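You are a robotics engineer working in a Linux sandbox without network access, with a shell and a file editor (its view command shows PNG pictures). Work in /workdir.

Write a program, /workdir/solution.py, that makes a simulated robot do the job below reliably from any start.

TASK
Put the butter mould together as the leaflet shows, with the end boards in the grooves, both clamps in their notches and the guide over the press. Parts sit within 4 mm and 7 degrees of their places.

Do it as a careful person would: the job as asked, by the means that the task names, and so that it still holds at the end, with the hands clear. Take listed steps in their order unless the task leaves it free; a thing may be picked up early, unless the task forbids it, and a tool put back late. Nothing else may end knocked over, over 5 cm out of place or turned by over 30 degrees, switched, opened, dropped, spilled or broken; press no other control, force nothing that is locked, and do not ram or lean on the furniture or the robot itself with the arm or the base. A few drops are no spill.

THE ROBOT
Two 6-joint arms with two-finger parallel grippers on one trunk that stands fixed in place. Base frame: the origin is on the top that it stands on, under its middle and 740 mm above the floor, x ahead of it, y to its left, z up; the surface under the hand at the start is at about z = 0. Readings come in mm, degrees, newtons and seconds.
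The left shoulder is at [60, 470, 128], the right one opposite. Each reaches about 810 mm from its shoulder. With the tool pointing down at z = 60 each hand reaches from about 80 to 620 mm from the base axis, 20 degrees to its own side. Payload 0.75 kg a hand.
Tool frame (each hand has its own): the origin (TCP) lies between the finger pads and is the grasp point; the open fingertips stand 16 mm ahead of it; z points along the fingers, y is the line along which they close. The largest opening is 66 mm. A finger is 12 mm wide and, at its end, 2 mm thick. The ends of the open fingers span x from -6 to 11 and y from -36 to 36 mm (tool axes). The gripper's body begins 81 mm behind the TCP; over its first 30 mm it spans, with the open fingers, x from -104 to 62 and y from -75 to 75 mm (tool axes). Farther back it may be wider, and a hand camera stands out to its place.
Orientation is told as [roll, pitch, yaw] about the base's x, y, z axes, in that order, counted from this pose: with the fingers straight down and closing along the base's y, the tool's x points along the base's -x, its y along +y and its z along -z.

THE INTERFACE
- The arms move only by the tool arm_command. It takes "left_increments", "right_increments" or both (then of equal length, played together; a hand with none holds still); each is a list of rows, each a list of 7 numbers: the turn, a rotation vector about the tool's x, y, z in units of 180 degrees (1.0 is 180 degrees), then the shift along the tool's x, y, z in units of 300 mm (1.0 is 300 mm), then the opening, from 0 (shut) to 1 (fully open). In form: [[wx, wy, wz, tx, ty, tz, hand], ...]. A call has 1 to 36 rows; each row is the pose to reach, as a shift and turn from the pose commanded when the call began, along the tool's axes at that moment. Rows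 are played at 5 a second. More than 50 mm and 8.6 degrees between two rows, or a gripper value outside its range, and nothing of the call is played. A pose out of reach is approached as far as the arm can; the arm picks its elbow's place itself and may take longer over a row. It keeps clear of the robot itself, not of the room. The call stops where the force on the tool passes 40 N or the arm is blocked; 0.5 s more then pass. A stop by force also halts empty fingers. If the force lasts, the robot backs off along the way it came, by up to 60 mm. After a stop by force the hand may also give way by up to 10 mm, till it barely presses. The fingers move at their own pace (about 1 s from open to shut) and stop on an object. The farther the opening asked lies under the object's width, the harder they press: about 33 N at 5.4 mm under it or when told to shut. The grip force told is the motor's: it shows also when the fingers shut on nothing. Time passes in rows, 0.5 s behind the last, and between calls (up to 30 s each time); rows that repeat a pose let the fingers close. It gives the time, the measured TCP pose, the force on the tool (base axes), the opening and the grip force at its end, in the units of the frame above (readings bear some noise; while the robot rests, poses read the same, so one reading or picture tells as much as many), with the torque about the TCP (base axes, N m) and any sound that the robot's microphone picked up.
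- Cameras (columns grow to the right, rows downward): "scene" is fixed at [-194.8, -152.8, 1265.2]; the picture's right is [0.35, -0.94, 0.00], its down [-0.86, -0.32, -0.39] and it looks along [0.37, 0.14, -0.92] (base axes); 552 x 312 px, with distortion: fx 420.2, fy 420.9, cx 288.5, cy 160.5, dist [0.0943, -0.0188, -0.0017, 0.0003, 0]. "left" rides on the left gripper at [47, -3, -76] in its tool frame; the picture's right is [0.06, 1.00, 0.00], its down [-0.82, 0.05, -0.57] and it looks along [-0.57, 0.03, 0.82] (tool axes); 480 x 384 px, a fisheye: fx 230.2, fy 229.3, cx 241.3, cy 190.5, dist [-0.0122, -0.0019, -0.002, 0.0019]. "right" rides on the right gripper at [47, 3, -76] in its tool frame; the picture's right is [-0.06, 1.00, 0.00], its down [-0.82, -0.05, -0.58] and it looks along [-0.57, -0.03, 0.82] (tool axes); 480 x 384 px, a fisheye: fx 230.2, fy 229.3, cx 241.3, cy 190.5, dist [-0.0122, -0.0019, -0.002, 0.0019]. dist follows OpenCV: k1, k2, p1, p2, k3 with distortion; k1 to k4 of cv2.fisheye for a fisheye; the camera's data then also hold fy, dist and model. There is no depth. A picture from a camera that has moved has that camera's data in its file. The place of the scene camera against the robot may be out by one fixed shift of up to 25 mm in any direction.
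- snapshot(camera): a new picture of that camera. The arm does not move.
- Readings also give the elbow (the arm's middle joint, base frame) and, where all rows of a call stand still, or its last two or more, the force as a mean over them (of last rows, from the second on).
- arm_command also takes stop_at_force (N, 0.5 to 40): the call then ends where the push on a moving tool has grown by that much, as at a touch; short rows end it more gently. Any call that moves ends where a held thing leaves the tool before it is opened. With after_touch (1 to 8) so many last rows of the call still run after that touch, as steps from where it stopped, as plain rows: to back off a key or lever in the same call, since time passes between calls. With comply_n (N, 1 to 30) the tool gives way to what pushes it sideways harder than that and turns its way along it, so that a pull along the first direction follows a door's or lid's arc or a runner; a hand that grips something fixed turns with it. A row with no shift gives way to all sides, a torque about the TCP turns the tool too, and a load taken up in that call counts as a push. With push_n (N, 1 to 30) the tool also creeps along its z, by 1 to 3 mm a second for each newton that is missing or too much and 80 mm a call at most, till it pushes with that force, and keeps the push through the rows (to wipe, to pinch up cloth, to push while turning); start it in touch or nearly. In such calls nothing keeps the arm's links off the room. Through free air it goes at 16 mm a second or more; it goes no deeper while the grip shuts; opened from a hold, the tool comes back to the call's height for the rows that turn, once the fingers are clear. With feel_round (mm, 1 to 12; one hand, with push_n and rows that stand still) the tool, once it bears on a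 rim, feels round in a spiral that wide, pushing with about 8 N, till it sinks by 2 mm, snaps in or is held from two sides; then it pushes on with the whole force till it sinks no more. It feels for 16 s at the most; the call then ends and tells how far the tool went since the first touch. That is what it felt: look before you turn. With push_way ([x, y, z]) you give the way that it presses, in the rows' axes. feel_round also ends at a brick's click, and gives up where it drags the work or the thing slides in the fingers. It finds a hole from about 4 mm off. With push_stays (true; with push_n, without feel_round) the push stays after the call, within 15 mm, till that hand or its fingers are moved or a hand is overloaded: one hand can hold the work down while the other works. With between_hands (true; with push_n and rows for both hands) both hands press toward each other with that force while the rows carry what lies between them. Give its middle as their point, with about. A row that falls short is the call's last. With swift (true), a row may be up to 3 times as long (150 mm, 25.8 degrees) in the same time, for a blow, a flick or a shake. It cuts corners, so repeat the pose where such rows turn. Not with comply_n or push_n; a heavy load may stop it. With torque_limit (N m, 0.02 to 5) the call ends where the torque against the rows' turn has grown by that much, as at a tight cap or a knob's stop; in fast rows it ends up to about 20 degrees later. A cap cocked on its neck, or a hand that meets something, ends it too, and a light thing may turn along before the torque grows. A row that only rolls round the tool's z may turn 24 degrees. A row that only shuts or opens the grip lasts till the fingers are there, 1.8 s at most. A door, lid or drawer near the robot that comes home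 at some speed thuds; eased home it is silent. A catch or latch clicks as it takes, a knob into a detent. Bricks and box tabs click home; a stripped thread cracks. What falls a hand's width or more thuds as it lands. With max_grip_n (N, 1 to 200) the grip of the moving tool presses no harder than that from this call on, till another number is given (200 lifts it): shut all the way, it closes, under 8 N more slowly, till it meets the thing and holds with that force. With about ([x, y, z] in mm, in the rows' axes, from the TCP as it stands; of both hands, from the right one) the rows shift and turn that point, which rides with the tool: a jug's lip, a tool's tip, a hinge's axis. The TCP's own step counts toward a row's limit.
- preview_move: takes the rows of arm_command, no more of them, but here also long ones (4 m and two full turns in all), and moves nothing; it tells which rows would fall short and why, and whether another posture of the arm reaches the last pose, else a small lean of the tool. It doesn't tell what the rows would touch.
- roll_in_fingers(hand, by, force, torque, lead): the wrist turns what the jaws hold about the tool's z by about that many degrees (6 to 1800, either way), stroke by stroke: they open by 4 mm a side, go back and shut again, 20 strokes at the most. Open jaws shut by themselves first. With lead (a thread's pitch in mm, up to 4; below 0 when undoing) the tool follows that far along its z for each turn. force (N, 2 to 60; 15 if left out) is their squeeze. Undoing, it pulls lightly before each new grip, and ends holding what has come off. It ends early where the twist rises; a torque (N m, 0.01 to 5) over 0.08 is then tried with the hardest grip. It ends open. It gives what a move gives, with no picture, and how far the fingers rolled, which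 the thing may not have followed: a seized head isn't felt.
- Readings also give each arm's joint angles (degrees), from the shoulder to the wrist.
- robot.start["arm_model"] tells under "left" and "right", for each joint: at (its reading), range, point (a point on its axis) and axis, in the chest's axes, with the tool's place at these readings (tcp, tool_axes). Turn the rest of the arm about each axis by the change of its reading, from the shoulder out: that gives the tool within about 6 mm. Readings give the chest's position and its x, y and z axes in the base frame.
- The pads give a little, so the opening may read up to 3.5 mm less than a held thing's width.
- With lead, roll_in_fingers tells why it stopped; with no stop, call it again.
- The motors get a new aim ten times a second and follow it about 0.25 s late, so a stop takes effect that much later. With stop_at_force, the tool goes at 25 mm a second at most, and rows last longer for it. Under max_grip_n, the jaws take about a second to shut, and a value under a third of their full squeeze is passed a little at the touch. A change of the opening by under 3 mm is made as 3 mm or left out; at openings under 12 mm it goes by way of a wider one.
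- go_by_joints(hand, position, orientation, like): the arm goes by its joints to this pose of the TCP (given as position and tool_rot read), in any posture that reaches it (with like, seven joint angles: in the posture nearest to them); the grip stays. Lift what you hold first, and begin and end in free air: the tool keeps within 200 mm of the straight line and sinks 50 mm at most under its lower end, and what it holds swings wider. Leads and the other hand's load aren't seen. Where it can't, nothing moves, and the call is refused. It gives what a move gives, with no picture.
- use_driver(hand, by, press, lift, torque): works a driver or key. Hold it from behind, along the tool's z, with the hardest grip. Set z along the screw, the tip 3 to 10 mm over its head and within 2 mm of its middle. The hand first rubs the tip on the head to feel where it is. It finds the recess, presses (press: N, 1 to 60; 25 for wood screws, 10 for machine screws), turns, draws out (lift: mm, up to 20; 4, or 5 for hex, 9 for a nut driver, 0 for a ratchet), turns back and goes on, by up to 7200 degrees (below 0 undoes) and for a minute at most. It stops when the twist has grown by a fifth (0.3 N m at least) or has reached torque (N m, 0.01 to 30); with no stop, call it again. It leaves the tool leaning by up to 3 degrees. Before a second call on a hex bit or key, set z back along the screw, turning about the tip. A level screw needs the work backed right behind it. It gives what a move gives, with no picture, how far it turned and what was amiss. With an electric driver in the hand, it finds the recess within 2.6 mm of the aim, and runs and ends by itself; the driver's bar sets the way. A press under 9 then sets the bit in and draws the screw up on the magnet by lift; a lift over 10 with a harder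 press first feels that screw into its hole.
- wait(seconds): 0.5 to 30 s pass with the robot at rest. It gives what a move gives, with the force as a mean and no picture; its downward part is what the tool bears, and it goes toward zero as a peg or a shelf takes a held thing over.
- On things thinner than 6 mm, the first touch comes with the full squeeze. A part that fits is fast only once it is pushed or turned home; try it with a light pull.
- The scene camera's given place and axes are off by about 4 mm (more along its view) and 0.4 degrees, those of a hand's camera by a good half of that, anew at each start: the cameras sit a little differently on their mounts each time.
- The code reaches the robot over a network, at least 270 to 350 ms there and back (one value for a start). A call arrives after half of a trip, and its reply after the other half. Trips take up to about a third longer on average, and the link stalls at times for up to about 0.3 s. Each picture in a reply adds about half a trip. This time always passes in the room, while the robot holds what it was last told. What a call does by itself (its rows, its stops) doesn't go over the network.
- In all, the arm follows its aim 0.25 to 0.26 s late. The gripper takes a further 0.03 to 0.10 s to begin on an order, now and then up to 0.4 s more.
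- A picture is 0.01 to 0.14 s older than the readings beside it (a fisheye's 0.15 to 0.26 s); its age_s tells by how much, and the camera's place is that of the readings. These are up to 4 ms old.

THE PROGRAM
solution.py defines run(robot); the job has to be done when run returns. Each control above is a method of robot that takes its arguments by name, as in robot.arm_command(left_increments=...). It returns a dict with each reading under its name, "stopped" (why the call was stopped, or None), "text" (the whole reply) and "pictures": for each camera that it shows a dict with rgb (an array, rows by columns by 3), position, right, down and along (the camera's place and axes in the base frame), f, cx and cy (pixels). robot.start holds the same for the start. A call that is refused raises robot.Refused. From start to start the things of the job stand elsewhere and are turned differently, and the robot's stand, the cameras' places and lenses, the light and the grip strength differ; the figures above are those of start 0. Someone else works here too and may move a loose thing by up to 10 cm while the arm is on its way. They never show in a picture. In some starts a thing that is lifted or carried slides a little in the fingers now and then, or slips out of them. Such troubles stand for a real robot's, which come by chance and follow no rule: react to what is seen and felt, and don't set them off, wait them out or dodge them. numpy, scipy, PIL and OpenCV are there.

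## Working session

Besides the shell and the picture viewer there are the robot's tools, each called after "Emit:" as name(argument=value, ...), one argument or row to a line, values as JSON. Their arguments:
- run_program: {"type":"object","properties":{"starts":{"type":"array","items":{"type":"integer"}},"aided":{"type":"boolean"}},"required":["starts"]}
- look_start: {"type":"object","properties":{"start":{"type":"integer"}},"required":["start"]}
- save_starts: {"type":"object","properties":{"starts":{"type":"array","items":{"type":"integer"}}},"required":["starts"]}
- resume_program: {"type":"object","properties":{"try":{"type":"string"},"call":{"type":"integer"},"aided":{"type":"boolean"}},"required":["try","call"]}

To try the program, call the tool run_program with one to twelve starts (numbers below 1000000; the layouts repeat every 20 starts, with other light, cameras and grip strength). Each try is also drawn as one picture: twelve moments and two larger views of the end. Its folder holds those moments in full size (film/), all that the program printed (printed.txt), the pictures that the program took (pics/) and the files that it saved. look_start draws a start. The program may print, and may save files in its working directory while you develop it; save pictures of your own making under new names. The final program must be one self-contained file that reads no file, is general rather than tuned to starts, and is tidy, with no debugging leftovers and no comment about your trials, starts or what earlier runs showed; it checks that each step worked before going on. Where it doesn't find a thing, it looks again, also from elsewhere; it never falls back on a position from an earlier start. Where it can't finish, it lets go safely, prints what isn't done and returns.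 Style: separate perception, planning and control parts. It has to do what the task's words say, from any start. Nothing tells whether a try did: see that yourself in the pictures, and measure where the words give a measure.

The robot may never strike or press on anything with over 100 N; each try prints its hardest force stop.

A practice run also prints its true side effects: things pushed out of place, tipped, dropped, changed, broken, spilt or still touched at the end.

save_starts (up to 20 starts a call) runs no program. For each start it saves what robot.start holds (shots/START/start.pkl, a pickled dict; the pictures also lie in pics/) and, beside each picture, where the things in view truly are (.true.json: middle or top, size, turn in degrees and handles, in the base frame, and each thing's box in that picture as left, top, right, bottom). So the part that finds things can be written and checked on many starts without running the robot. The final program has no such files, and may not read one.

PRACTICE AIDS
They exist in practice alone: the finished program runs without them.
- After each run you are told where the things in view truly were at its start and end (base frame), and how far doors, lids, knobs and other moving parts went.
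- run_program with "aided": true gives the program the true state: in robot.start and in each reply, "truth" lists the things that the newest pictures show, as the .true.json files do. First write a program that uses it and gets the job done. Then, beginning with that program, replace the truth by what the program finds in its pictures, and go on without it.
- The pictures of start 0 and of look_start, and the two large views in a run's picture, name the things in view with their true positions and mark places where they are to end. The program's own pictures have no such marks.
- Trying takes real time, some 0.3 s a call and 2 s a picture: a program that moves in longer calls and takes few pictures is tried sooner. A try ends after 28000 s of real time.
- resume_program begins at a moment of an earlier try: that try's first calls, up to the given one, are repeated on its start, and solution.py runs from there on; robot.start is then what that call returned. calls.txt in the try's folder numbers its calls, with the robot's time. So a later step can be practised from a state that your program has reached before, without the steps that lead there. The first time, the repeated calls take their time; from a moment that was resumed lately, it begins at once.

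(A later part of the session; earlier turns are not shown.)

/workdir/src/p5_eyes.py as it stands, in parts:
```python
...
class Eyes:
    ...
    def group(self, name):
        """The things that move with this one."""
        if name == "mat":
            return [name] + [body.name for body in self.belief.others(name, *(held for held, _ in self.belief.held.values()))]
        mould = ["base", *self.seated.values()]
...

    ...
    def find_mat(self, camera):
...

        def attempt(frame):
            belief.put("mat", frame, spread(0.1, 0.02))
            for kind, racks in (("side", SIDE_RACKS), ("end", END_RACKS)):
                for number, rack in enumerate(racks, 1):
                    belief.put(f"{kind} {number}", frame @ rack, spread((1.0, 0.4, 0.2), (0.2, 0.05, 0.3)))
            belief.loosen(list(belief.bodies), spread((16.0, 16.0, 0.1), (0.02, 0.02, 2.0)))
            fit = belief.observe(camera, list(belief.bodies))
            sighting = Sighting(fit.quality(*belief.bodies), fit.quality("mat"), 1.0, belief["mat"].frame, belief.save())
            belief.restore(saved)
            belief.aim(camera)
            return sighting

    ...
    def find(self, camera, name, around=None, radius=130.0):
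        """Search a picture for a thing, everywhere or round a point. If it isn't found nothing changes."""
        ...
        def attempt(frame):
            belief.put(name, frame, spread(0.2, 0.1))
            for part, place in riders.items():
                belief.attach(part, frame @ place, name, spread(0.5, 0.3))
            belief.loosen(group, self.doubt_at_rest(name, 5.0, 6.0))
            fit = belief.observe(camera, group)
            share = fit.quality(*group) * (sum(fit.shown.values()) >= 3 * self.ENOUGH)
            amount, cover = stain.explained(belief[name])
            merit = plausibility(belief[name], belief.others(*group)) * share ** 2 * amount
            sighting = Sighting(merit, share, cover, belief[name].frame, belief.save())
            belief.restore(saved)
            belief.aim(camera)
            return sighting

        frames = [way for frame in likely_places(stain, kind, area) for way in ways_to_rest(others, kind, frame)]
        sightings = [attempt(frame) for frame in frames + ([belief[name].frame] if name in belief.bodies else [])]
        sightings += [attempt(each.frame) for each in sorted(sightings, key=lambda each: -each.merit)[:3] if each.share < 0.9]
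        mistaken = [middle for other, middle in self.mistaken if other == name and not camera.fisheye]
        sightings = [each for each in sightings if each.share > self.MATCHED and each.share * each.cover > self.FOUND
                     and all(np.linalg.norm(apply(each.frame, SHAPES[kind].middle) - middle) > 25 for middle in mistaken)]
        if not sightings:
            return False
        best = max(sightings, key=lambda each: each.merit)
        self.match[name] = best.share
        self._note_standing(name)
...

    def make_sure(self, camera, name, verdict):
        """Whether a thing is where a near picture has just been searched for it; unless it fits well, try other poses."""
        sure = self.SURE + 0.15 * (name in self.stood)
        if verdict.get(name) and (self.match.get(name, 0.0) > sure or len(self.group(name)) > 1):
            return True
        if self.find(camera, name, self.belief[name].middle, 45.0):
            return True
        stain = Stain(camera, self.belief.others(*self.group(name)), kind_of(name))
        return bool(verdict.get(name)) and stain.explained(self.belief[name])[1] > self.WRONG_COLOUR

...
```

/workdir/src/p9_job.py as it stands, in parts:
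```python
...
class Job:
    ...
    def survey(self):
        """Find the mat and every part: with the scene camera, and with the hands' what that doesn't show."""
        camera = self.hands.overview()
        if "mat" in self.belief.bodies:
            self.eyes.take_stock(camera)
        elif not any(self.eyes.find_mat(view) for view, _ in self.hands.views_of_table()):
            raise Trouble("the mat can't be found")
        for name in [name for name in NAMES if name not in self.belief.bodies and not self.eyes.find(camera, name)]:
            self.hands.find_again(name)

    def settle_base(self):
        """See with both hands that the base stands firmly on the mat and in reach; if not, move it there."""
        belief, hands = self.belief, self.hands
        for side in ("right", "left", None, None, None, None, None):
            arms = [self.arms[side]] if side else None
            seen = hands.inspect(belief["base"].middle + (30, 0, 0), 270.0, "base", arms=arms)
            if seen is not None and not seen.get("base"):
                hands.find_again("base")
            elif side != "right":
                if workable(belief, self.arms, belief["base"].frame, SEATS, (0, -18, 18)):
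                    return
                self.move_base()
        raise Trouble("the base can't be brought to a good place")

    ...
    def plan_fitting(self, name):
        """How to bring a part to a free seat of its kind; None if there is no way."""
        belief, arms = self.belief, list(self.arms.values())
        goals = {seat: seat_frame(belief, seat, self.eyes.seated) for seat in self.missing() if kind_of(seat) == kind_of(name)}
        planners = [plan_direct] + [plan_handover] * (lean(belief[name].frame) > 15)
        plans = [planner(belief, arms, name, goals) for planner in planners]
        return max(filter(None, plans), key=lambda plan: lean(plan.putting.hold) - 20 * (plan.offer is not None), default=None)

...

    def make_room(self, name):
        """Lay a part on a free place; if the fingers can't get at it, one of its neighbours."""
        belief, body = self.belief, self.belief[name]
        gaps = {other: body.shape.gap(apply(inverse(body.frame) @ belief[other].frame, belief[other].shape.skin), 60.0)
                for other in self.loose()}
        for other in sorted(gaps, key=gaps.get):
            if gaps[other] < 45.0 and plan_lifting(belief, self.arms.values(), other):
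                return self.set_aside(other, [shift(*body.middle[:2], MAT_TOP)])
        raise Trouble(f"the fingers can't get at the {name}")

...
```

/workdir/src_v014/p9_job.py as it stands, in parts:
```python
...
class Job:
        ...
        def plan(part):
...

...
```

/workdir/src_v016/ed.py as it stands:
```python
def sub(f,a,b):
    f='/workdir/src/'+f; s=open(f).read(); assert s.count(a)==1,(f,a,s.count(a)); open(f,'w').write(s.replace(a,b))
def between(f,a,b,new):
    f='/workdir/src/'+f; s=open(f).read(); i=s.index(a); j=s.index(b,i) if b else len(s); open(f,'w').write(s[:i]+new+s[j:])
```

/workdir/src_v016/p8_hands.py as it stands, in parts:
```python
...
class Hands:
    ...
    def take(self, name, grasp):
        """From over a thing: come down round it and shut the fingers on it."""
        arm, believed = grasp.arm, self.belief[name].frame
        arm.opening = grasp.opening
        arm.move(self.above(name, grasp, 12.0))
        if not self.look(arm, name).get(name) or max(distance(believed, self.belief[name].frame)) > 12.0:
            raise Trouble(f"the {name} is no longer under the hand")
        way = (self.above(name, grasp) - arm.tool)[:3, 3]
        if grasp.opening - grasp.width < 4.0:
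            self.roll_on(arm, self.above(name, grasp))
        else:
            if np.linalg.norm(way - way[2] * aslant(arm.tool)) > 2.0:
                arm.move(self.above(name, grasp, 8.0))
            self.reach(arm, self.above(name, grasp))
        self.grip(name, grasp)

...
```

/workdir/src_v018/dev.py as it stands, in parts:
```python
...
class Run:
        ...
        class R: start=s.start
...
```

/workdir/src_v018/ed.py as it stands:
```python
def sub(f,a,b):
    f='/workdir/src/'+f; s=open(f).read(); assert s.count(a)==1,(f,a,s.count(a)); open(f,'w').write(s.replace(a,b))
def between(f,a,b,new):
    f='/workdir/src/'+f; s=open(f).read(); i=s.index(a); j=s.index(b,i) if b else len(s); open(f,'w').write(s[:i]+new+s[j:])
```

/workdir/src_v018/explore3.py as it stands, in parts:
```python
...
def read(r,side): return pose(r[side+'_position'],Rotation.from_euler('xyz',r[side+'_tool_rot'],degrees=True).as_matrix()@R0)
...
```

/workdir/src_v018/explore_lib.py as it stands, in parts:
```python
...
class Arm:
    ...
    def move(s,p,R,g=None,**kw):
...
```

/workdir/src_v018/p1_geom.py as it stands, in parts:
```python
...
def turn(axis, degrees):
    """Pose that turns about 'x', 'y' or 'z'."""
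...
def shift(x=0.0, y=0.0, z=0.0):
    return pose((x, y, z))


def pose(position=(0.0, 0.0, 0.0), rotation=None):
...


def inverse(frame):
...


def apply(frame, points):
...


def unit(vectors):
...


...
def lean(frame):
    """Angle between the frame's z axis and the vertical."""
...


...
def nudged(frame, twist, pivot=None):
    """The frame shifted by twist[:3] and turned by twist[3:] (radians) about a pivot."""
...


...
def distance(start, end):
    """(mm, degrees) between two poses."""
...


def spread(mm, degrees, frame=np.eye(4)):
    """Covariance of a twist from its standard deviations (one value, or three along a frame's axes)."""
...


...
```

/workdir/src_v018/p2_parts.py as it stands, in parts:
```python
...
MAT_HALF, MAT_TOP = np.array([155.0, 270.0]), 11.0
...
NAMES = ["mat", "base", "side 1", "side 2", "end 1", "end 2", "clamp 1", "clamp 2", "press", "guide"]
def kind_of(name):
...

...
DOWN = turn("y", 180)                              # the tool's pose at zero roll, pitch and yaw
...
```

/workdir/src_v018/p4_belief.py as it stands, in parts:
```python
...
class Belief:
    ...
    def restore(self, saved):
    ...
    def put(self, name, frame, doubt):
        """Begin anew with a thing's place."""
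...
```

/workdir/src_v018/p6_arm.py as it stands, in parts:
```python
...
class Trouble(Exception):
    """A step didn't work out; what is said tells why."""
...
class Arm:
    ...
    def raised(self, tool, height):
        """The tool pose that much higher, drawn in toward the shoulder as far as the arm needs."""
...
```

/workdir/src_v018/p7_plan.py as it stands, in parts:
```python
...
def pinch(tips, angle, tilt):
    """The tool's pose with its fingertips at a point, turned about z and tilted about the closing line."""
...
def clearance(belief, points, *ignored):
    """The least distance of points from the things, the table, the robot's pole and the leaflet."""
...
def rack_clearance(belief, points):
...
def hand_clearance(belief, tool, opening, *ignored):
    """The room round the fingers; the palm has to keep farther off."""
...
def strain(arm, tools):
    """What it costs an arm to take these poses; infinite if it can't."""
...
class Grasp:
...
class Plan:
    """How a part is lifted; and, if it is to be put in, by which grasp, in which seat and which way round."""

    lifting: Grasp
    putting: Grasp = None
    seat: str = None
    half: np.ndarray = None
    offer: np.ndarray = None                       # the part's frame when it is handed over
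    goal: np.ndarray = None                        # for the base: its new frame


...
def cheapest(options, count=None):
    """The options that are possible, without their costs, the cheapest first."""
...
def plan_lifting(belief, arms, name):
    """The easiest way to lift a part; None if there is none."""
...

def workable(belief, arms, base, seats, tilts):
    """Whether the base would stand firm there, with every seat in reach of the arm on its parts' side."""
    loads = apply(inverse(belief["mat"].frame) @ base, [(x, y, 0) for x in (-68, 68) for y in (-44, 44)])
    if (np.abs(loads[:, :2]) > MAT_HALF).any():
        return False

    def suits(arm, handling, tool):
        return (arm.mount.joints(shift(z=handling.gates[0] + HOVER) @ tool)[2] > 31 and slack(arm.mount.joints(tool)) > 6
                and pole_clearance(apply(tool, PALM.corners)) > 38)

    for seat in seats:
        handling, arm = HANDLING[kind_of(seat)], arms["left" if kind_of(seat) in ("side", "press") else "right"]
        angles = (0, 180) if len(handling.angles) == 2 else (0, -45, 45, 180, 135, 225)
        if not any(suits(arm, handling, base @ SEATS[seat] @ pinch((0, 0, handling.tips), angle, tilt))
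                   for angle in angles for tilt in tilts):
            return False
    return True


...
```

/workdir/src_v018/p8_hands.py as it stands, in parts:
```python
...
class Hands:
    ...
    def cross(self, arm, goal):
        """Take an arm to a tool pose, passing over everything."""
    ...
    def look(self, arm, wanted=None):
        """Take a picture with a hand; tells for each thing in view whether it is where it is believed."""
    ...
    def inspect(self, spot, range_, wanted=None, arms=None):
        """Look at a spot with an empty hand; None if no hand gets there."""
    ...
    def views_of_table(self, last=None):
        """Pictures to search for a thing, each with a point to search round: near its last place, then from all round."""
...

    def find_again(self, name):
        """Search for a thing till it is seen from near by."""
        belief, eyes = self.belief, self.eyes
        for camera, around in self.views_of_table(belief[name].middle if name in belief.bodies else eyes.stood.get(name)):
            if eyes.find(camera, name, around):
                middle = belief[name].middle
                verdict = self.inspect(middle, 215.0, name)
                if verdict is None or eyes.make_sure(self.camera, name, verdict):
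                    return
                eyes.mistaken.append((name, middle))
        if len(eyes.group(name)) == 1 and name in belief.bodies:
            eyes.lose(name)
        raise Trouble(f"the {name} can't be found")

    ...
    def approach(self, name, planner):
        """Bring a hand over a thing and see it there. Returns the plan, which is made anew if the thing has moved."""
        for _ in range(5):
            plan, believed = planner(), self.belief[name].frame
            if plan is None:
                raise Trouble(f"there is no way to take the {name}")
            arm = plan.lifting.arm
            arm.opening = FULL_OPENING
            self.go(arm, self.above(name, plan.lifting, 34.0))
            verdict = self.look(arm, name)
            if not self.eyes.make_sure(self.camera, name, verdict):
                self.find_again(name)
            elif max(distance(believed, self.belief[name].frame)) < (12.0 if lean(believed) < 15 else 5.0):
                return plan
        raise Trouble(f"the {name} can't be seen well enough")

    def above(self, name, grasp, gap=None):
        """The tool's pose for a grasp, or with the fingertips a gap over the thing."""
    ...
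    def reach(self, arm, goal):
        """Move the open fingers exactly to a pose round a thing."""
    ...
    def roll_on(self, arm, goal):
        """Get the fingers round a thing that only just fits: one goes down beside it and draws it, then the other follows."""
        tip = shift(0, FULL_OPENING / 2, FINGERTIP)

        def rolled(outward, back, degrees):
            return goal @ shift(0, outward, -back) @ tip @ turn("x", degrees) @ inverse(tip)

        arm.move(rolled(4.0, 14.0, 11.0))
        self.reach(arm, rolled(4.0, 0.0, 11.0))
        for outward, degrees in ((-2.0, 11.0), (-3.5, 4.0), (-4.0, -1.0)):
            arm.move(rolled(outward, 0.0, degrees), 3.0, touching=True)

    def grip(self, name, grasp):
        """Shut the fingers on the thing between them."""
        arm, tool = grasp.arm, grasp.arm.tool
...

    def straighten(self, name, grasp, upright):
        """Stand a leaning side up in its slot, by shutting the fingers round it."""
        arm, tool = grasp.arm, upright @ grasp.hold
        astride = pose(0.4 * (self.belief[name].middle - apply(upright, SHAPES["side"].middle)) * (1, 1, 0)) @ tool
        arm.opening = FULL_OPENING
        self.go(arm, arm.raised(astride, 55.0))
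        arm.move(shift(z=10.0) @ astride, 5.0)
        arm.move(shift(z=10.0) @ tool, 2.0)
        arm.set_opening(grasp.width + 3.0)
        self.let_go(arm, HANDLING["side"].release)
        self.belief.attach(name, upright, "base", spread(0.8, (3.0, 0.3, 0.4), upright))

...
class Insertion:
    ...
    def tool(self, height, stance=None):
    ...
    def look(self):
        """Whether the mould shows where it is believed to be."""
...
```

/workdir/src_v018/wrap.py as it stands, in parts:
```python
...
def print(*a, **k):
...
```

View /workdir/view/a.png

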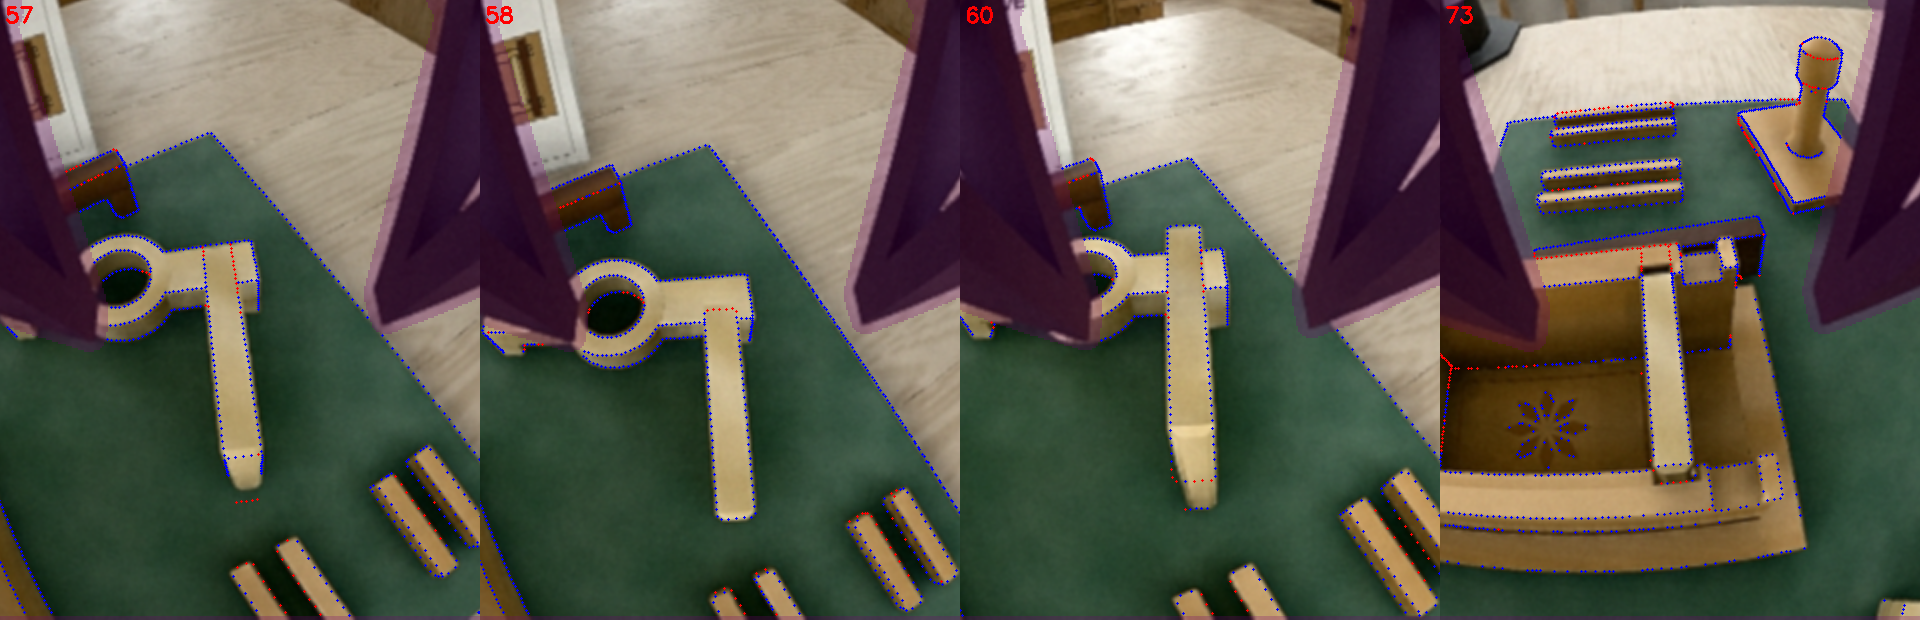

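```bash
cd /workdir; export OMP_NUM_THREADS=1; python3 - <<'E'
exec(open('src/ed.py').read())
sub('p5_eyes.py','''        def attempt(frame):
            belief.put(name, frame, spread(0.2, 0.1))''','''        def attempt(frame, least=3 * self.ENOUGH):
            belief.put(name, frame, spread(0.2, 0.1))''')
sub('p5_eyes.py','(sum(fit.shown.values()) >= 3 * self.ENOUGH)','(sum(fit.shown.values()) >= least)')
sub('p5_eyes.py','* share ** 2 * amount','* share ** (5 if camera.fisheye else 2) * amount')
sub('p5_eyes.py','''        sightings = [attempt(frame) for frame in frames + ([belief[name].frame] if name in belief.bodies else [])]
''','''        sightings = [attempt(frame) for frame in frames]
        if name in belief.bodies:
            sightings.append(attempt(belief[name].frame, self.ENOUGH))
''')
between('p5_eyes.py','    def make_sure(','        if verdict.get(name) and (self.match','''    def make_sure(self, camera, name, verdict, sure=SURE):
        """Whether a thing is where a near picture has just been searched for it; unless it fits well, try other poses."""
''')
between('p8_hands.py','    def find_again(','        if len(eyes.group(name)) == 1 and','''    def confirm(self, name):
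        """Look from near by at a thing that has been sighted; tells whether it is there."""
        middle = self.belief[name].middle
        verdict = self.inspect(middle, 200.0, name)
        if verdict is None or self.eyes.make_sure(self.camera, name, verdict, sure=0.97):
            return True
        self.eyes.mistaken.append((name, middle))
        return False

    def find_again(self, name):
        """Search for a thing till it is seen from near by."""
        belief, eyes = self.belief, self.eyes
        for camera, around in self.views_of_table(belief[name].middle if name in belief.bodies else eyes.stood.get(name)):
            if eyes.find(camera, name, around) and self.confirm(name):
                return
''')
sub('p8_hands.py','''        verdict = self.look(arm, name)
        seen = self.eyes.make_sure(self.camera, name, verdict) if name in self.eyes.stood else verdict.get(name)
        if not seen or max(''','''        if not self.look(arm, name).get(name) or max(''')
sub('p8_hands.py','''            arm.move(rolled(outward, 0.0, degrees), 3.0, touching=True)
''','''            arm.move(rolled(outward, 0.0, degrees), 3.0, touching=True)
            if arm.tool[2, 3] > rolled(outward, 0.0, degrees)[2, 3] + 4.5:
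                raise Trouble(f"the {arm.side} hand's second finger doesn't get round the part")
''')
E
grep -h -A7 "== roll_on" runs/01[578]*/trace.txt | cut -c1-120
```

```text
== roll_on []
    #144 r n8 at[ 308.1 -172.4   47. ] miss[-1.5 -0.9 -0.8][-0.2  0.2  0.1] F[-5.6 -6.5 -0.4] w65.9
    #145 r n3 at[ 310.4 -170.1   34.9] miss[1.  1.2 1.1][0.  0.  0.1] F[-1.1 -0.8  3.3] w65.9
    #146 r n3T at[ 304.8 -172.1   34.6] miss[1.2 1.  0.7][0.3 0.1 0. ] F[ 7.2  7.2 -2.6] w65.9
    #147 r n12T at[ 300.8 -174.1   31.2] miss[1.  0.2 1. ][ 0.2  0.2 -0.3] F[ 5.9  7.4 -1.8] w65.9
    #148 r n9T at[ 298.3 -174.2   28.6] miss[0.4 0.6 1.3][ 0.4  0.  -0.2] F[ 4.   4.4 -3.6] w65.9
    #149 opening 0 -> 64.0 f30.3 at[ 298.7 -174.2   28.9]
    #150 r n6 at[ 297.1 -175.3   60.6] miss[-1.6 -1.  -0.3][ 0.1 -0.1 -0.1] F[ 1.4  0.6 -6.5] w64.0
--
== roll_on []
    #114 r n8 at[ 267.3 -172.7   61.4] miss[0.6 0.2 3.2][ 0.5 -0.6  0.1] F[ 4.4  7.6 -1. ] w66.0
    #115 r n3 at[ 267.  -173.1   41.7] miss[-0.2 -0.2 -2.5][-0.3  0.3 -0.2] F[-0.5  0.   4.2] w66.0
    #116 r n1 at[ 268.1 -173.1   44.7] miss[ 0.8 -0.2  0.5][0.3 0.2 0. ] F[ 4.   5.9 -3. ] w66.0
    #117 r n3T at[ 264.  -169.    41.4] miss[-2.7 -2.1 -2.7][-0.5  0.1 -0.2] F[-3.6 -5.3  0.1] w66.0
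    #118 r n11T at[ 265.4 -164.2   38.2] miss[-1.  -1.1 -2.2][-0.3  0.2 -0.3] F[-4.3 -5.5  0.3] w66.0
    #119 r n8T at[ 270.6 -163.9   38.2] miss[ 4.2 -2.8  0.6][-0.2  0.2 -0. ] F[-1.8 -7.4  2.6] w65.6
    #120 opening 0 -> 63.8 f32.9 at[ 270.2 -163.    38.3]
--
== roll_on []
    #193 r n8 at[ 237.3 -201.7   64.2] miss[ 1.  -0.3  2.4][ 0.7 -0.4 -0.1] F[ 4.2  5.4 -1.7] w65.9
    #194 r n3 at[ 234.4 -201.7   45.4] miss[-2.1 -0.3 -2.4][-0.2  0.5 -0.2] F[ 0.9 -0.5  2.2] w65.9
    #195 r n1 at[ 236.  -202.1   45.2] miss[-0.5 -0.7 -2.6][-0.2  0.2 -0.1] F[-3.8 -3.8  1.7] w65.9
    #196 r n1 at[ 237.3 -202.1   50.5] miss[ 0.9 -0.6  2.7][ 0.2 -0.5  0.2] F[ 1.5  3.6 -4.5] w65.9
    #197 r n1 at[ 236.1 -202.2   46.5] miss[-0.3 -0.8 -1.3][-0.2  0.2 -0.3] F[-2.4 -3.4  0.5] w65.9
    #198 r n3T at[ 234.3 -197.    45.4] miss[-1.6 -1.5 -2.4][-0.4  0.2  0.1] F[-2.3 -5.2  2.6] w65.9
    #199 r n11T at[ 235.3 -191.3   43.9] miss[-0.3  0.2 -0.2][-0.1 -0.1 -0. ] F[-2.6 -4.3 -0.4] w65.9
--
== roll_on []
    #215 l n6 at[456.1 202.7  60.3] miss[-0.6 -0.1  0.1][ 0.2 -0.   0.1] F[-10.4   5.7  -0.7] w66.1
    #216 l n3 at[458.1 202.   48.1] miss[ 1.5 -0.8  1.8][-0.2 -0.3  0.1] F[0.  0.  3.2] w66.1
    #217 l n1 at[456.7 202.9  45.6] miss[ 0.1  0.1 -0.6][-0.1  0.   0.1] F[ 2.2 -2.3  2.4] w66.1
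    #218 l n3T at[451.6 202.6  46.2] miss[ 1.  0. -0.][0.1 0.2 0.2] F[11.9 -7.1 -1.4] w66.1
    #219 l n13T at[447.2 201.9  42.6] miss[ 0.5 -0.6  0.1][-0.2  0.1 -0.1] F[11.2 -7.6 -2.4] w66.1
    #220 l n9T at[444.6 201.9  39.9] miss[-0.1 -0.5  0.2][0.  0.  0.1] F[ 9.9 -7.9 -2. ] w66.1
    #221 opening 0 -> 9.6 f33.5 at[444.6 201.6  40.2]
--
== roll_on []
    #249 r n8 at[ 306.2 -258.5   44.7] miss[-2.8 -1.  -2.7][0.  0.5 0.3] F[-6.4 -2.9 -0.4] w65.8
    #250 r n3 at[ 310.8 -254.8   34.8] miss[ 0.2 -0.7  0.9][ 0.1  0.1 -0.1] F[-4.2 -4.   2.5] w65.8
    #251 r n3T at[ 307.1 -250.3   38.3] miss[2.2 1.6 4.4][ 0.6 -0.7 -0.2] F[ 6.7  3.  -2.2] w65.8
    #252 r n11T at[ 304.2 -247.    34.4] miss[2.5 2.5 4.1][ 0.4 -0.6 -0.3] F[ 7.3  4.4 -2.7] w65.8
    #253 r n8T at[ 303.4 -245.5   31.7] miss[3.2 2.5 4.2][ 0.5 -0.5 -0.1] F[ 7.3  4.6 -2.4] w65.8
    #254 opening 0 -> 63.8 f33.0 at[ 301.9 -245.4   32.1]
    #255 r n6 at[ 301.2 -244.6   65.2] miss[-0.7  0.8  1. ][ 0.3 -0.3 -0.2] F[-0.4  0.  -7.2] w63.8
--
== roll_on []
    #318 r n7 at[ 224.3 -208.1   71. ] miss[ 9.7 -9.   4.7][ 0.  -0.9 -0.3] F[ -3.4 -20.8  15.1] w62.7
    #319 r n5 at[ 210.8 -192.8   50.5] miss[-3.5  2.5 -2.3][-0.2  0.4  0.2] F[ 1.4 -5.4  7.9] w64.2
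    #320 r n1 at[ 211.2 -192.7   51. ] miss[-3.1  2.6 -1.8][0.  0.3 0.3] F[ 4.1  3.7 -2. ] w65.3
    #321 r n1 at[ 211.8 -192.6   52.9] miss[-2.6  2.7  0.1][0.3 0.  0.3] F[ 3.4  6.3 -1.7] w65.6
    #322 r n1 at[ 212.1 -194.6   52.9] miss[-2.2  0.7  0.1][-0.1  0.1 -0. ] F[ 1.4  3.6 -4.1] w65.6
    #323 r n3T at[ 214.5 -199.9   52.3] miss[0.1 1.2 1.2][ 0.5 -0.3  0.1] F[ 4.7  7.8 -1. ] w65.6
    #324 r n11T at[ 213.9 -202.    48.7] miss[-0.6  1.8  2.2][ 0.3 -0.2 -0.2] F[ 5.   6.1 -1.4] w65.6
--
== roll_on []
    #126 r n7 at[  81.8 -116.6   40.7] miss[-0.9 -0.2  1.8][ 0.2 -0.  -0.1] F[-0.2  8.4 -3.6] w65.5
    #127 r n3 at[  82.4 -113.8   24.4] miss[ 0.2 -1.  -0.9][-0.2 -0.1 -0.1] F[0.2 0.1 7.5] w65.5
    #128 r n3T at[  82.4 -113.2   24.6] miss[-5.7 -1.4 -0.8][-0.4 -0.1  1.1] F[-4.  -6.9  7.2] w66.0
    #129 r n12T at[  92.6 -111.9   20.6] miss[ 0.8 -1.8 -1.2][-0.2  0.   0.3] F[-1.2 -7.1  3.9] w65.6
    #130 r n9T at[  93.6 -109.4   18.9] miss[-0.1 -0.4 -0.1][-0.3  0.  -0.1] F[-0.2 -5.7  0. ] w65.5
    #131 opening 0 -> 63.9 f20.3 at[  93.9 -109.1   19.1]
    #132 r n6 at[  93.5 -108.9   51.7] miss[-0.4  0.2  0.7][ 0.  -0.1 -0.2] F[ 0.4  0.2 -7.1] w63.9
--
== roll_on []
    #170 r n7 at[ 235.6 -329.7   47.1] miss[-1.2 -0.6 -0.7][-0.1  0.2  0. ] F[-6.4 -1.5 -0.1] w65.7
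    #171 r n3 at[ 233.8 -322.1   37. ] miss[1.2 0.3 0.8][ 0.2 -0.1 -0. ] F[ 1.4 -0.5  4.1] w65.7
    #172 r n3T at[ 230.5 -327.9   33.1] miss[ 0.3 -0.5 -1. ][0.2 0.1 0.1] F[4.1 2.4 1.3] w65.7
    #173 r n12T at[ 231.6 -329.    35.4] miss[4.  0.1 5.8][ 0.1 -1.1 -1. ] F[ 5.5 -2.1 10.3] w65.7
   TEXT time: 481.2 | left_position: [312.0, 447.6, 239.1] | left_tool_rot: [-0.4, -1.3, -1.9] | left_wrist_force: [0.1,
Setback: the right arm was stopped: stopped in row 8 (right hand): the force on the tool passed its limit at 45 N (the r
    #175 r n17 at[ 322.  -449.1  232.5] miss[ 2.   0.9 -5.5][-0.   0.4  0.8] F[-4.6  0.6 -6. ] w65.7
--
== roll_on []
    #206 r n7 at[ 233.  -328.9   48.2] miss[-1.6 -0.5 -0.8][-0.1  0.4 -0.1] F[-5.8 -1.8 -0.5] w66.0
    #207 r n3 at[ 232.2 -320.9   38.6] miss[2.  0.8 1. ][ 0.  -0.3 -0. ] F[2.2 0.  4. ] w66.0
    #208 r n1 at[ 230.3 -321.6   38. ] miss[0.1 0.2 0.4][-0.1 -0.1 -0. ] F[3.1 1.1 2.3] w66.0
    #209 r n3T at[ 228.5 -327.5   34.6] miss[ 0.5 -0.6 -0.8][-0.1  0.  -0.1] F[ 2.8  2.  -0.4] w66.0
    #210 r n12T at[ 229.3 -328.9   35.9] miss[ 4.  -0.4  5. ][ 0.5 -0.9 -0.7] F[ 4.9 -0.4  5.7] w66.0
   TEXT time: 585.5 | left_position: [311.9, 446.5, 237.7] | left_tool_rot: [-0.5, -1.1, -1.9] | left_wrist_force: [0.3,
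Setback: the right arm was stopped: stopped in row 8 (right hand): the force on the tool passed its limit at 41 N (the r
--
== roll_on []
    #123 r n8 at[  72.2 -196.    41. ] miss[1.3 2.  2.5][ 0.5 -0.2 -0.2] F[-0.9  7.7 -1.4] w66.1
    #124 r n3 at[  71.3 -199.3   23.1] miss[ 0.4 -1.2 -1.4][-0.5  0.  -0.2] F[-0.5 -1.3 12.2] w66.1
    #125 r n3T at[  71.3 -198.6   23.2] miss[-4.1 -4.5 -1.3][-0.8 -0.1  1.3] F[ -4.2 -13.4  11.7] w66.1
    #126 r n12T at[  78.4 -189.    24. ] miss[0.  2.4 3.2][ 0.7 -0.  -0.4] F[ -4.6 -10.9  15.2] w65.0
    #127 r n10T at[  80.5 -185.    26.4] miss[0.6 5.1 8.5][ 1.8  0.  -1. ] F[ -3.6 -11.9  23.9] w64.6
    #128 opening 0 -> 0.0 f17.2 at[  81.1 -181.9   26.9]
Setback: the fingers have shut to 0 mm, not on the end 1
--
== roll_on []
    #143 r n7 at[  80.1 -180.4   40.1] miss[-0.5  1.7  2.9][ 0.6 -0.2  0.2] F[-0.6  7.5 -1.7] w66.1
    #144 r n3 at[  81.7 -182.8   23.8] miss[ 0.9 -0.5  0.7][-0.2 -0.  -0.2] F[-1.1 -0.6 15.2] w66.1
    #145 r n2T at[  81.5 -182.    23.6] miss[-3.9 -3.6  0.4][-0.5 -0.   1.4] F[ -3.8 -19.   26.3] w66.1
    #146 r n12T at[  89.7 -174.    20.4] miss[1.1 2.  0.9][ 0.5  0.2 -0.2] F[ 1.2 -3.6  7.5] w65.5
    #147 r n9T at[  90.8 -172.6   17.8] miss[0.7 2.1 1.2][ 0.5 -0.2 -0. ] F[-1.4 -7.  11.1] w65.7
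    #148 opening 0 -> 64.1 f22.3 at[  91.5 -172.    18. ]
    #149 r n6 at[  91.  -173.5   48.2] miss[-0.5 -1.6 -1.9][-0.1  0.3  0. ] F[-1.  -0.7 -6.5] w64.1
```

```bash
cd /workdir; export OMP_NUM_THREADS=1; cat src/t_plan3.py; python3 - <<'E'
exec(open('src/ed.py').read())
sub('p8_hands.py','if arm.tool[2, 3] > rolled(outward, 0.0, degrees)[2, 3] + 4.5:','if arm.tool[2, 3] > rolled(outward, 0.0, degrees)[2, 3] + 3.0 and arm.load > 4.5:')
sub('p7_plan.py','# for the base: its new frame','# for what is shifted along the mat: its new frame')
sub('p7_plan.py','''def workable(''','''def slope(body):
    """For a board: the angle between its faces and the table; zero when it lies flat."""
    return math.degrees(math.acos(min(abs(body.frame[2, 1]), 1.0)))


def plan_slide(belief, arms, name):
    """The shortest push of two fingertips that brings a lying board to where it can be lifted; None if there is none."""
    body, mat = belief[name], inverse(belief["mat"].frame)
    start, skin, up = body.frame, apply(body.frame, body.shape.skin), body.frame[:3, 1] * np.sign(body.frame[2, 1])
    flat = nudged(start, np.append(np.zeros(3), math.radians(slope(body)) * unit(np.cross(up, (0, 0, 1)))), body.middle)
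    least = min(clearance(belief, skin, name), 0.0) - 2.0
    for margin, length, angle in itertools.product((24.0, 12.0), (30, 55, 80, 110), range(0, 360, 20)):
        way = apply(turn("z", angle), (length, 0, 0))
        points = (apply(flat, body.shape.skin) + way) * (1, 1, 0) + (0, 0, MAT_TOP + 8)
        beyond = (np.abs(apply(mat, points)[:, :2]) - MAT_HALF).max(1)
        if ((beyond.max() > -3.0 and beyond.min() < margin)
                or min(clearance(belief, points + (0, 0, 12), name, "mat"), rack_clearance(belief, points)) < margin
                or min(clearance(belief, skin + share * way, name) for share in np.linspace(0.1, 1, 10)) < least):
            continue
        goal = pose(way + (0, 0, MAT_TOP * (beyond.max() < 0) + body.shape.high[1] - body.middle[2])) @ flat
        grasp, body.frame = pushing_grasp(belief, arms, name, way), goal
        liftable = grasp and plan_lifting(belief, arms, name)
        body.frame = start
        if liftable:
            return Plan(grasp, goal=goal)
    return None


def pushing_grasp(belief, arms, name, way):
    """The easiest way to set two fingertips behind a lying board, with room to push it along; None if there is none."""
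    body, angle, opening, options = belief[name], math.degrees(math.atan2(way[1], way[0])), 34.0, []
    lane = pose(body.middle * (1, 1, 0)) @ turn("z", angle)
    points = apply(inverse(lane) @ body.frame, body.shape.skin)
    points = points[np.abs(points[:, 1]) < opening / 2 + 5]
    rear = points[points[:, 0] < points[:, 0].min() + 8.0]
    for arm, half, tilt, depth in itertools.product(arms, (0, 180), (0, -15, 15), (8.0, 6.0, 4.0)):
        tool = lane @ pinch((rear[:, 0].min() - 15.0, 0, rear[:, 2].max() - depth), half, tilt)
        tools = [pose(share * way) @ tool for share in np.linspace(0, 1.3, 7)] + [shift(z=40) @ tool]
        options.append((strain(arm, tools) + abs(tilt) / 10 - depth, arm, tools))
    for arm, tools in cheapest(options):
        if min(hand_clearance(belief, tool, opening, name) for tool in tools) > 1.5:
            return Grasp(arm, inverse(body.frame) @ tools[0], 0.0, opening)
    return None


def workable(''')
sub('p8_hands.py','''    def straighten(''','''    def slide(self, name, plan):
        """From over a lying board: set the fingertips down behind it, push it along, and see where it has got to."""
        arm, start, body = plan.lifting.arm, self.above(name, plan.lifting), self.belief[name]
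        way = (apply(plan.goal, body.shape.middle) - body.middle) * (1, 1, 0)
        arm.opening = plan.lifting.opening
        arm.move(shift(z=20.0) @ start)
        self.reach(arm, start)
        for end in between(start, pose(way + 10.0 * unit(way)) @ start, int(np.linalg.norm(way) / 12) + 2):
            arm.move(end, 4.0)
            if distance(arm.tool, end)[0] > 8.0:
                break
        arm.move(pose(-6.0 * unit(way)) @ arm.tool, 4.0)
        arm.move(arm.raised(arm.tool, 90.0))
        self.belief.put(name, plan.goal, spread(8.0, 10.0))
        self.eyes.firm.discard(name)
        self.look(arm)
        self.find_again(name)

    def straighten(''')
between('p9_job.py','    def make_room(','        gaps = {','''    def make_room(self, name):
        """Push or lay a part where it is easier to take; if the fingers can't get at it, move one of its neighbours."""
        belief, body, arms = self.belief, self.belief[name], list(self.arms.values())
        if body.kind in ("side", "end") and slope(body) < 45:
            if (self.lies_askew(name) or not plan_lifting(belief, arms, name)) and plan_slide(belief, arms, name):
                return self.hands.slide(name, self.hands.approach(name, lambda: plan_slide(belief, arms, name)))
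''')
sub('p9_job.py','plan_lifting(belief, self.arms.values(), other)','plan_lifting(belief, arms, other)')
sub('p9_job.py','(lean(belief[name].frame) > 15)\n','(lean(belief[name].frame) > 15 and not self.lies_askew(name))\n')
sub('p9_job.py','''    def make_room(''','''    def lies_askew(self, name):
        """A lying end board only just fits between the fingers, and has to lie flat for that."""
        return kind_of(name) == "end" and 7 < slope(self.belief[name]) < 45

    def make_room(''')
between('p9_job.py','        for name in [name for name in NAMES if name not in self.belief.bodies and not','    def settle_base','''        lost = [name for name in NAMES if name not in self.belief.bodies]
        sighted = [name for name in lost if self.eyes.find(camera, name)]
        for name in lost:
            if name not in sighted or (name in self.eyes.stood and not self.hands.confirm(name)):
                self.hands.find_again(name)

''')
E
cat > src/t_slide.py <<'E'
exec(open('src/dev.py').read())
for a in sys.argv[1:]:
    path,name=a.split(':'); R=Run(path); B=R.B; B.restore(R.views[-1][1]); R.E.seated=R.views[-1][3][2]; t0=time.time(); arms=list(R.job.arms.values())
    p=plan_slide(B,arms,name); b=B[name]; M=inverse(B['mat'].frame)
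    print(a,'slope %.0f'%slope(b),apply(M,b.middle),p and (p.lifting.arm.side,apply(M@p.goal,b.shape.middle),apply(M@b.frame@p.lifting.hold,(0,0,16)),lean(b.frame@p.lifting.hold@DOWN)),'%.1fs'%(time.time()-t0))
E
python3 src/t_slide.py "018_start55:end 1" "018_start72:end 1" "018_start77:end 2"
```

```text
exec(open('src/dev.py').read())
for arg in sys.argv[1:]:
    path,name=arg.split(':'); R=Run(path); B=R.B; B.restore(R.views[-1][1]); R.E.seated=dict(R.views[-1][3][2]); A=list(R.job.arms.values()); t0=time.time()
    p=R.job.plan_fitting(name); how='fit'
    if not p: p=plan_lifting(B,A,name); how='lift'
    g=p.lifting if p else None
    print(path,name,'lean %.0f'%lean(B[name].frame),apply(inverse(B['mat'].frame),B[name].middle).round(), how if p else 'NONE', (g.arm.side,g.width,g.opening,'slant %.0f'%lean(B[name].frame@g.hold@DOWN),apply(g.hold,(0,0,16)).round(),p.offer is not None) if p else '','%.1fs'%(time.time()-t0),flush=True)
018_start55:end 1 slope 12 [ -70.87 -111.66   22.19] ('right', array([ -15.87, -111.27,   15.84]), array([-134.4 , -112.1 ,   14.42]), 0.0) 1.1s
018_start72:end 1 slope 11 [-104.68 -134.87   23.88] None 0.5s
018_start77:end 2 slope 23 [-151.63 -272.14   16.67] ('right', array([-227.38, -246.38,    4.95]), array([ -99.23, -289.96,   25.83]), 14.999999999999996) 0.3s
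```

```bash
cd /workdir; export OMP_NUM_THREADS=1; python3 - <<'E'
exec(open('src/ed.py').read())
sub('p7_plan.py','itertools.product((24.0, 12.0), (30, 55, 80, 110), range(0, 360, 20))','itertools.product((24.0, 12.0, 4.0), (30, 55, 80, 110, 140), range(0, 360, 10))')
E
python3 src/t_slide.py "018_start55:end 1" "018_start72:end 1" "018_start77:end 2"; python3 src/t_first.py 016_start70 016_start71 016_start74 016_start76 018_start55 018_start59 018_start60 018_start72 018_start73 018_start77 018_start78 017_start4 017_start43 017_start62 017_start65 017_start66 017_start67 017_start68 017_start69 018_start41
```

```text
018_start55:end 1 slope 12 [ -70.87 -111.66   22.19] ('right', array([   8.01, -124.99,   15.83]), array([-135.19, -100.78,   14.43]), 0.0) 1.2s
018_start72:end 1 slope 11 [-104.68 -134.87   23.88] ('right', array([-244.55, -128.71,    4.85]), array([ -50.44, -137.26,   25.06]), 2.091309789151873e-06) 0.4s
018_start77:end 2 slope 23 [-151.63 -272.14   16.67] ('right', array([-227.38, -246.38,    4.95]), array([ -99.23, -289.96,   25.83]), 14.999999999999996) 0.2s
016_start70 10 3 mat[-12.  -3.] -0.3 b:9/-0 c:8/-5 c:-- p:5/-10 g:-- 22s
016_start71 11 3 mat[  6. -18.] -0.3 b:1/-0 c:4/-1 c:3/-5 p:2/-0 g:1/0 23s
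016_start74 14 3 mat[-6. -2.] 0.1 b:2/-0 c:-- c:-- p:9/3 g:2/2 18s
016_start76 16 3 mat[-15.  -0.] 0.8 b:0/1 c:2/2 c:6/-0L p:7/1 g:3/0 20s
018_start55 15 3 mat[11.  8.] -0.2 b:1/1 c:0/-1 c:1/0 p:12/-0 g:1/0 18s
018_start59 19 3 mat[-6.  5.] 0.4 b:0/-0 c:1/-0 c:4/3 p:5/1 g:1/0 26s
018_start60 0 3 mat[3. 4.] 0.8 b:2/1 c:2/0 c:2/1 p:5/3 g:2/0 13s
018_start72 12 3 mat[-8. 13.] 0.4 b:1/1 c:4/0 c:1/-0 p:2/0 g:2/-1 14s
018_start73 13 3 mat[ 12. -12.] 0.4 b:2/-0 c:3/0 c:2/1 p:5/-0 g:1/1 15s
018_start77 17 3 mat[ 23. -13.] -0.2 b:1/0 c:3/3 c:2/-0 p:2/-0 g:2/-1 15s
018_start78 18 3 mat[12. -5.] 0.4 b:1/0 c:2/-1 c:2/0 p:5/1 g:1/0 17s
017_start4 4 3 mat[-16.   2.] 0.4 b:2/1 c:4/-0 c:2/-0 p:4/1 g:1/0 17s
017_start43 3 3 mat[-9. -1.] 0.9 b:2/0 c:3/0 c:2/1 p:5/2 g:1/1 13s
017_start62 2 3 mat[-8. -1.] 0.5 b:3/0 c:1/0 c:5/0 p:2/1 g:2/0 18s
017_start65 5 3 mat[2. 6.] 0.2 b:1/-0 c:1/-1 c:4/0 p:2/-3 g:1/1 20s
017_start66 6 3 mat[-12.   1.] 0.7 b:1/-0 c:0/-1 c:2/0 p:2/1 g:2/0 14s
017_start67 7 3 mat[-30. -14.] -0.6 b:6/-0 c:5/1 c:1/-0 p:3/4 g:1/0 16s
017_start68 8 3 mat[-9. -7.] 0.3 b:1/0 c:6/2 c:1/1 p:6/1 g:2/1 16s
017_start69 9 3 mat[ -7. -26.] 0.7 b:6/0 c:5/1 c:1/-0 p:3/1 g:2/-0 20s
018_start41 1 3 mat[ 17. -19.] -0.2 b:1/0 c:2/0 c:1/-1 p:9/-0 g:11/-0 22s
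```

```bash
cd /workdir; export OMP_NUM_THREADS=1; awk '/DROP guide/{f=1} f' runs/018_start70/trace.txt | grep -v "^    #" | cut -c1-150 | head -24; awk '/DROP end/{f=1} f' runs/018_start73/trace.txt | grep -v "^    #" | cut -c1-150 | head -24;  awk '/DROP side/{f=1} f' runs/018_start74/trace.txt | grep -v "^    #" | cut -c1-150 | head -44
```

```text
== DROP guide at row 21
Setback: the left arm was stopped: DROP guide
== find guide scene #443 True 6s q0.92 [ 33.1 118.7  23.3] lean 17 [ 76.1 107.5 -70.2] 16.6/35
  #445 v124 t1150 r 1.0s d[-0.  -0.1  0.2] GUIDE  |base <0.83> [ 0.1 -0.7  0.2] 0.3/0
side 1: examined q0.64 margin 6
side 2: examined q0.92 margin 4
end 1: examined q0.95 margin 5
end 2: examined q0.89 margin 11
clamp 1: examined q0.84 margin 11
clamp 2: examined q0.94 margin 14
press: examined q0.75 margin 8
== fit_part ['guide']
  #448 v125 t1167 l 2.2s d[ 0.2 -0.  -0.3] SIDE1 GUIDE  |guide <0.04> [ 76.1 107.4 -70.2] 16.6/35
== find guide left #448 False 1s 
== find_again ['guide']
== find guide left #448 False 4s 
== find guide scene #450 True 6s q0.85 [ 33.7 122.8  24.9] lean 10 [ 76.9 111.5 -68.7] 10.4/35
  #452 v126 t1191 l 2.0s d[ 0.  -0.1  0.5] SIDE1 GUIDE  |guide <0.05> [ 76.9 111.5 -68.7] 10.4/35
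== find guide left #452 False 1s 
  #454 v127 t1196 l 1.9s d[-0.1  0.6  0.4] SIDE1 GUIDE 
== find guide left #454 False 6s 
  #457 v128 t1212 r 1.3s d[-0.5  0.8  0.1] SIDE1 
== find guide right #457 False 3s 
  #459 v129 t1221 r 0.3s d[ 0.7 -1.  -0.2]  
== DROP end 1 at row 27
Setback: the right arm was stopped: DROP end 1
== find end 1 scene #131 True 5s q0.97 [-25.8 -51.  101.4] lean 71 [-12.2  -9.5  52.2] 71.4/90
  #133 v34 t375 l 1.6s d[0.2 0.1 0.4] BASE SIDE1 SIDE2 END1  |base <0.30> [0.5 0.8 0. ] 0.3/0
== find_again ['base']
== find base left #133 False 1s 
== find base scene #135 True 8s q0.67 [-36.1 -14.5  23.8] lean 0 [0.5 0.7 0.1] 0.2/0
  #137 v35 t399 l 2.7s d[0.3 0.1 0. ] BASE SIDE1 SIDE2 END1  |base <0.35> [0.5 0.7 0.1] 0.2/0
== find base left #137 False 2s 
  #139 v36 t407 l 0.4s d[-0.   0.   0.3] END1 
== find base left #139 False 2s 
  #142 v37 t419 r 0.6s d[ 0.7  0.4 -0.4]  
== find base right #142 False 1s 
  #144 v38 t424 r 0.7s d[-0.2 -0.1 -0.1] END1 
== find base right #144 False 2s 
  #147 v39 t435 l 1.6s d[ 5.1 -5.5 -0.4] SIDE2 
== find base left #147 False 1s 
  #149 v40 t442 l 2.3s d[-1.6  7.  -0.4] SIDE2 BASE END1 
== find base left #149 False 2s 
  #151 v41 t451 l 1.5s d[-0.2 -0.4 -0.3] SIDE2 BASE END1 
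== find base left #151 False 1s 
  #153 v42 t457 l 1.7s d[-0.2  0.2  0.4] SIDE2 BASE SIDE1 END1 
== find base left #153 False 2s 
Setback: the base can't be found
== DROP side 1 at row 27
Setback: the left arm was stopped: DROP side 1
== find side 1 scene #55 False 3s 
== find_again ['side 1']
== find side 1 left #55 True 4s q0.83 [-163.2  144.3    8.1] lean 94 [-52.3 115.1 -64.2] 93.7/0
  #57 v12 t177 l 0.7s d[0.7 1.5 0.1] SIDE1  |side 1 <0.07> [-52.2 115.6 -64.2] 93.7/0
== find side 1 left #57 False 1s 
== find side 1 scene #59 False 3s 
  #61 v13 t193 l 0.5s d[0.6 0.  0.4]  
== find side 1 left #61 False 2s 
  #64 v14 t205 r 0.4s d[-0.2 -0.3  0.1]  
== find side 1 right #64 False 3s 
  #66 v15 t212 r 0.5s d[-0.1  0.2 -0.1]  
== find side 1 right #66 False 2s 
  #69 v16 t222 l 0.6s d[-1.   2.1  0.8]  
== find side 1 left #69 False 1s 
  #71 v17 t226 l 0.6s d[-0.4  0.3 -0.3] SIDE1 
== find side 1 left #71 False 2s 
  #74 v18 t238 r 0.4s d[0.3 0.1 0.7]  
== find side 1 right #74 True 3s q0.66 [ 226.4 -300.5   38.2] lean 0 [ 337.4 -330.6  -34.8] 0.4/0
  #76 v19 t245 r 0.6s d[ 0.  -0.3  0.1] SIDE1  |side 1 <0.35> [ 337.4 -330.4  -34.8] 0.4/0
== find side 1 right #76 False 1s 
  #78 v20 t251 r 0.2s d[ 0.3  0.4 -0.9]  
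== find side 1 right #78 True 3s q0.67 [-100.1   74.1   74.5] lean 9 [10.7 44.1  1.6] 9.1/0
  #81 v21 t264 l 1.4s d[ 0.3 -1.  -0. ] SIDE1  |side 1 <0.30> [10.5 44.   1.6] 9.0/0
== find side 1 left #81 False 1s 
Setback: the side 1 can't be found
== find side 1 scene #83 False 3s 
== find_again ['side 1']
== find side 1 left #83 False 1s 
== find side 1 scene #84 False 2s 
  #86 v22 t286 l 0.6s d[-0.1  0.3 -0.1]  
== find side 1 left #86 False 4s 
  #89 v23 t298 r 0.3s d[-0.2 -0.1  0.7]  
== find side 1 right #89 False 3s 
  #91 v24 t305 r 0.4s d[-0.1  0.  -0.3]  
== find side 1 right #91 False 1s 
  #94 v25 t314 l 0.4s d[-0.1  0.2  0.4]  
== find side 1 left #94 False 0s 
  #96 v26 t318 l 0.5s d[-0.4  0.2 -0.4]  
== find side 1 left #96 False 2s 
  #99 v27 t330 r 0.5s d[0.1 0.1 0.7]  
== find side 1 right #99 False 4s 
  #101 v28 t339 r 0.4s d[ 0.2  0.2 -0.8]  
```

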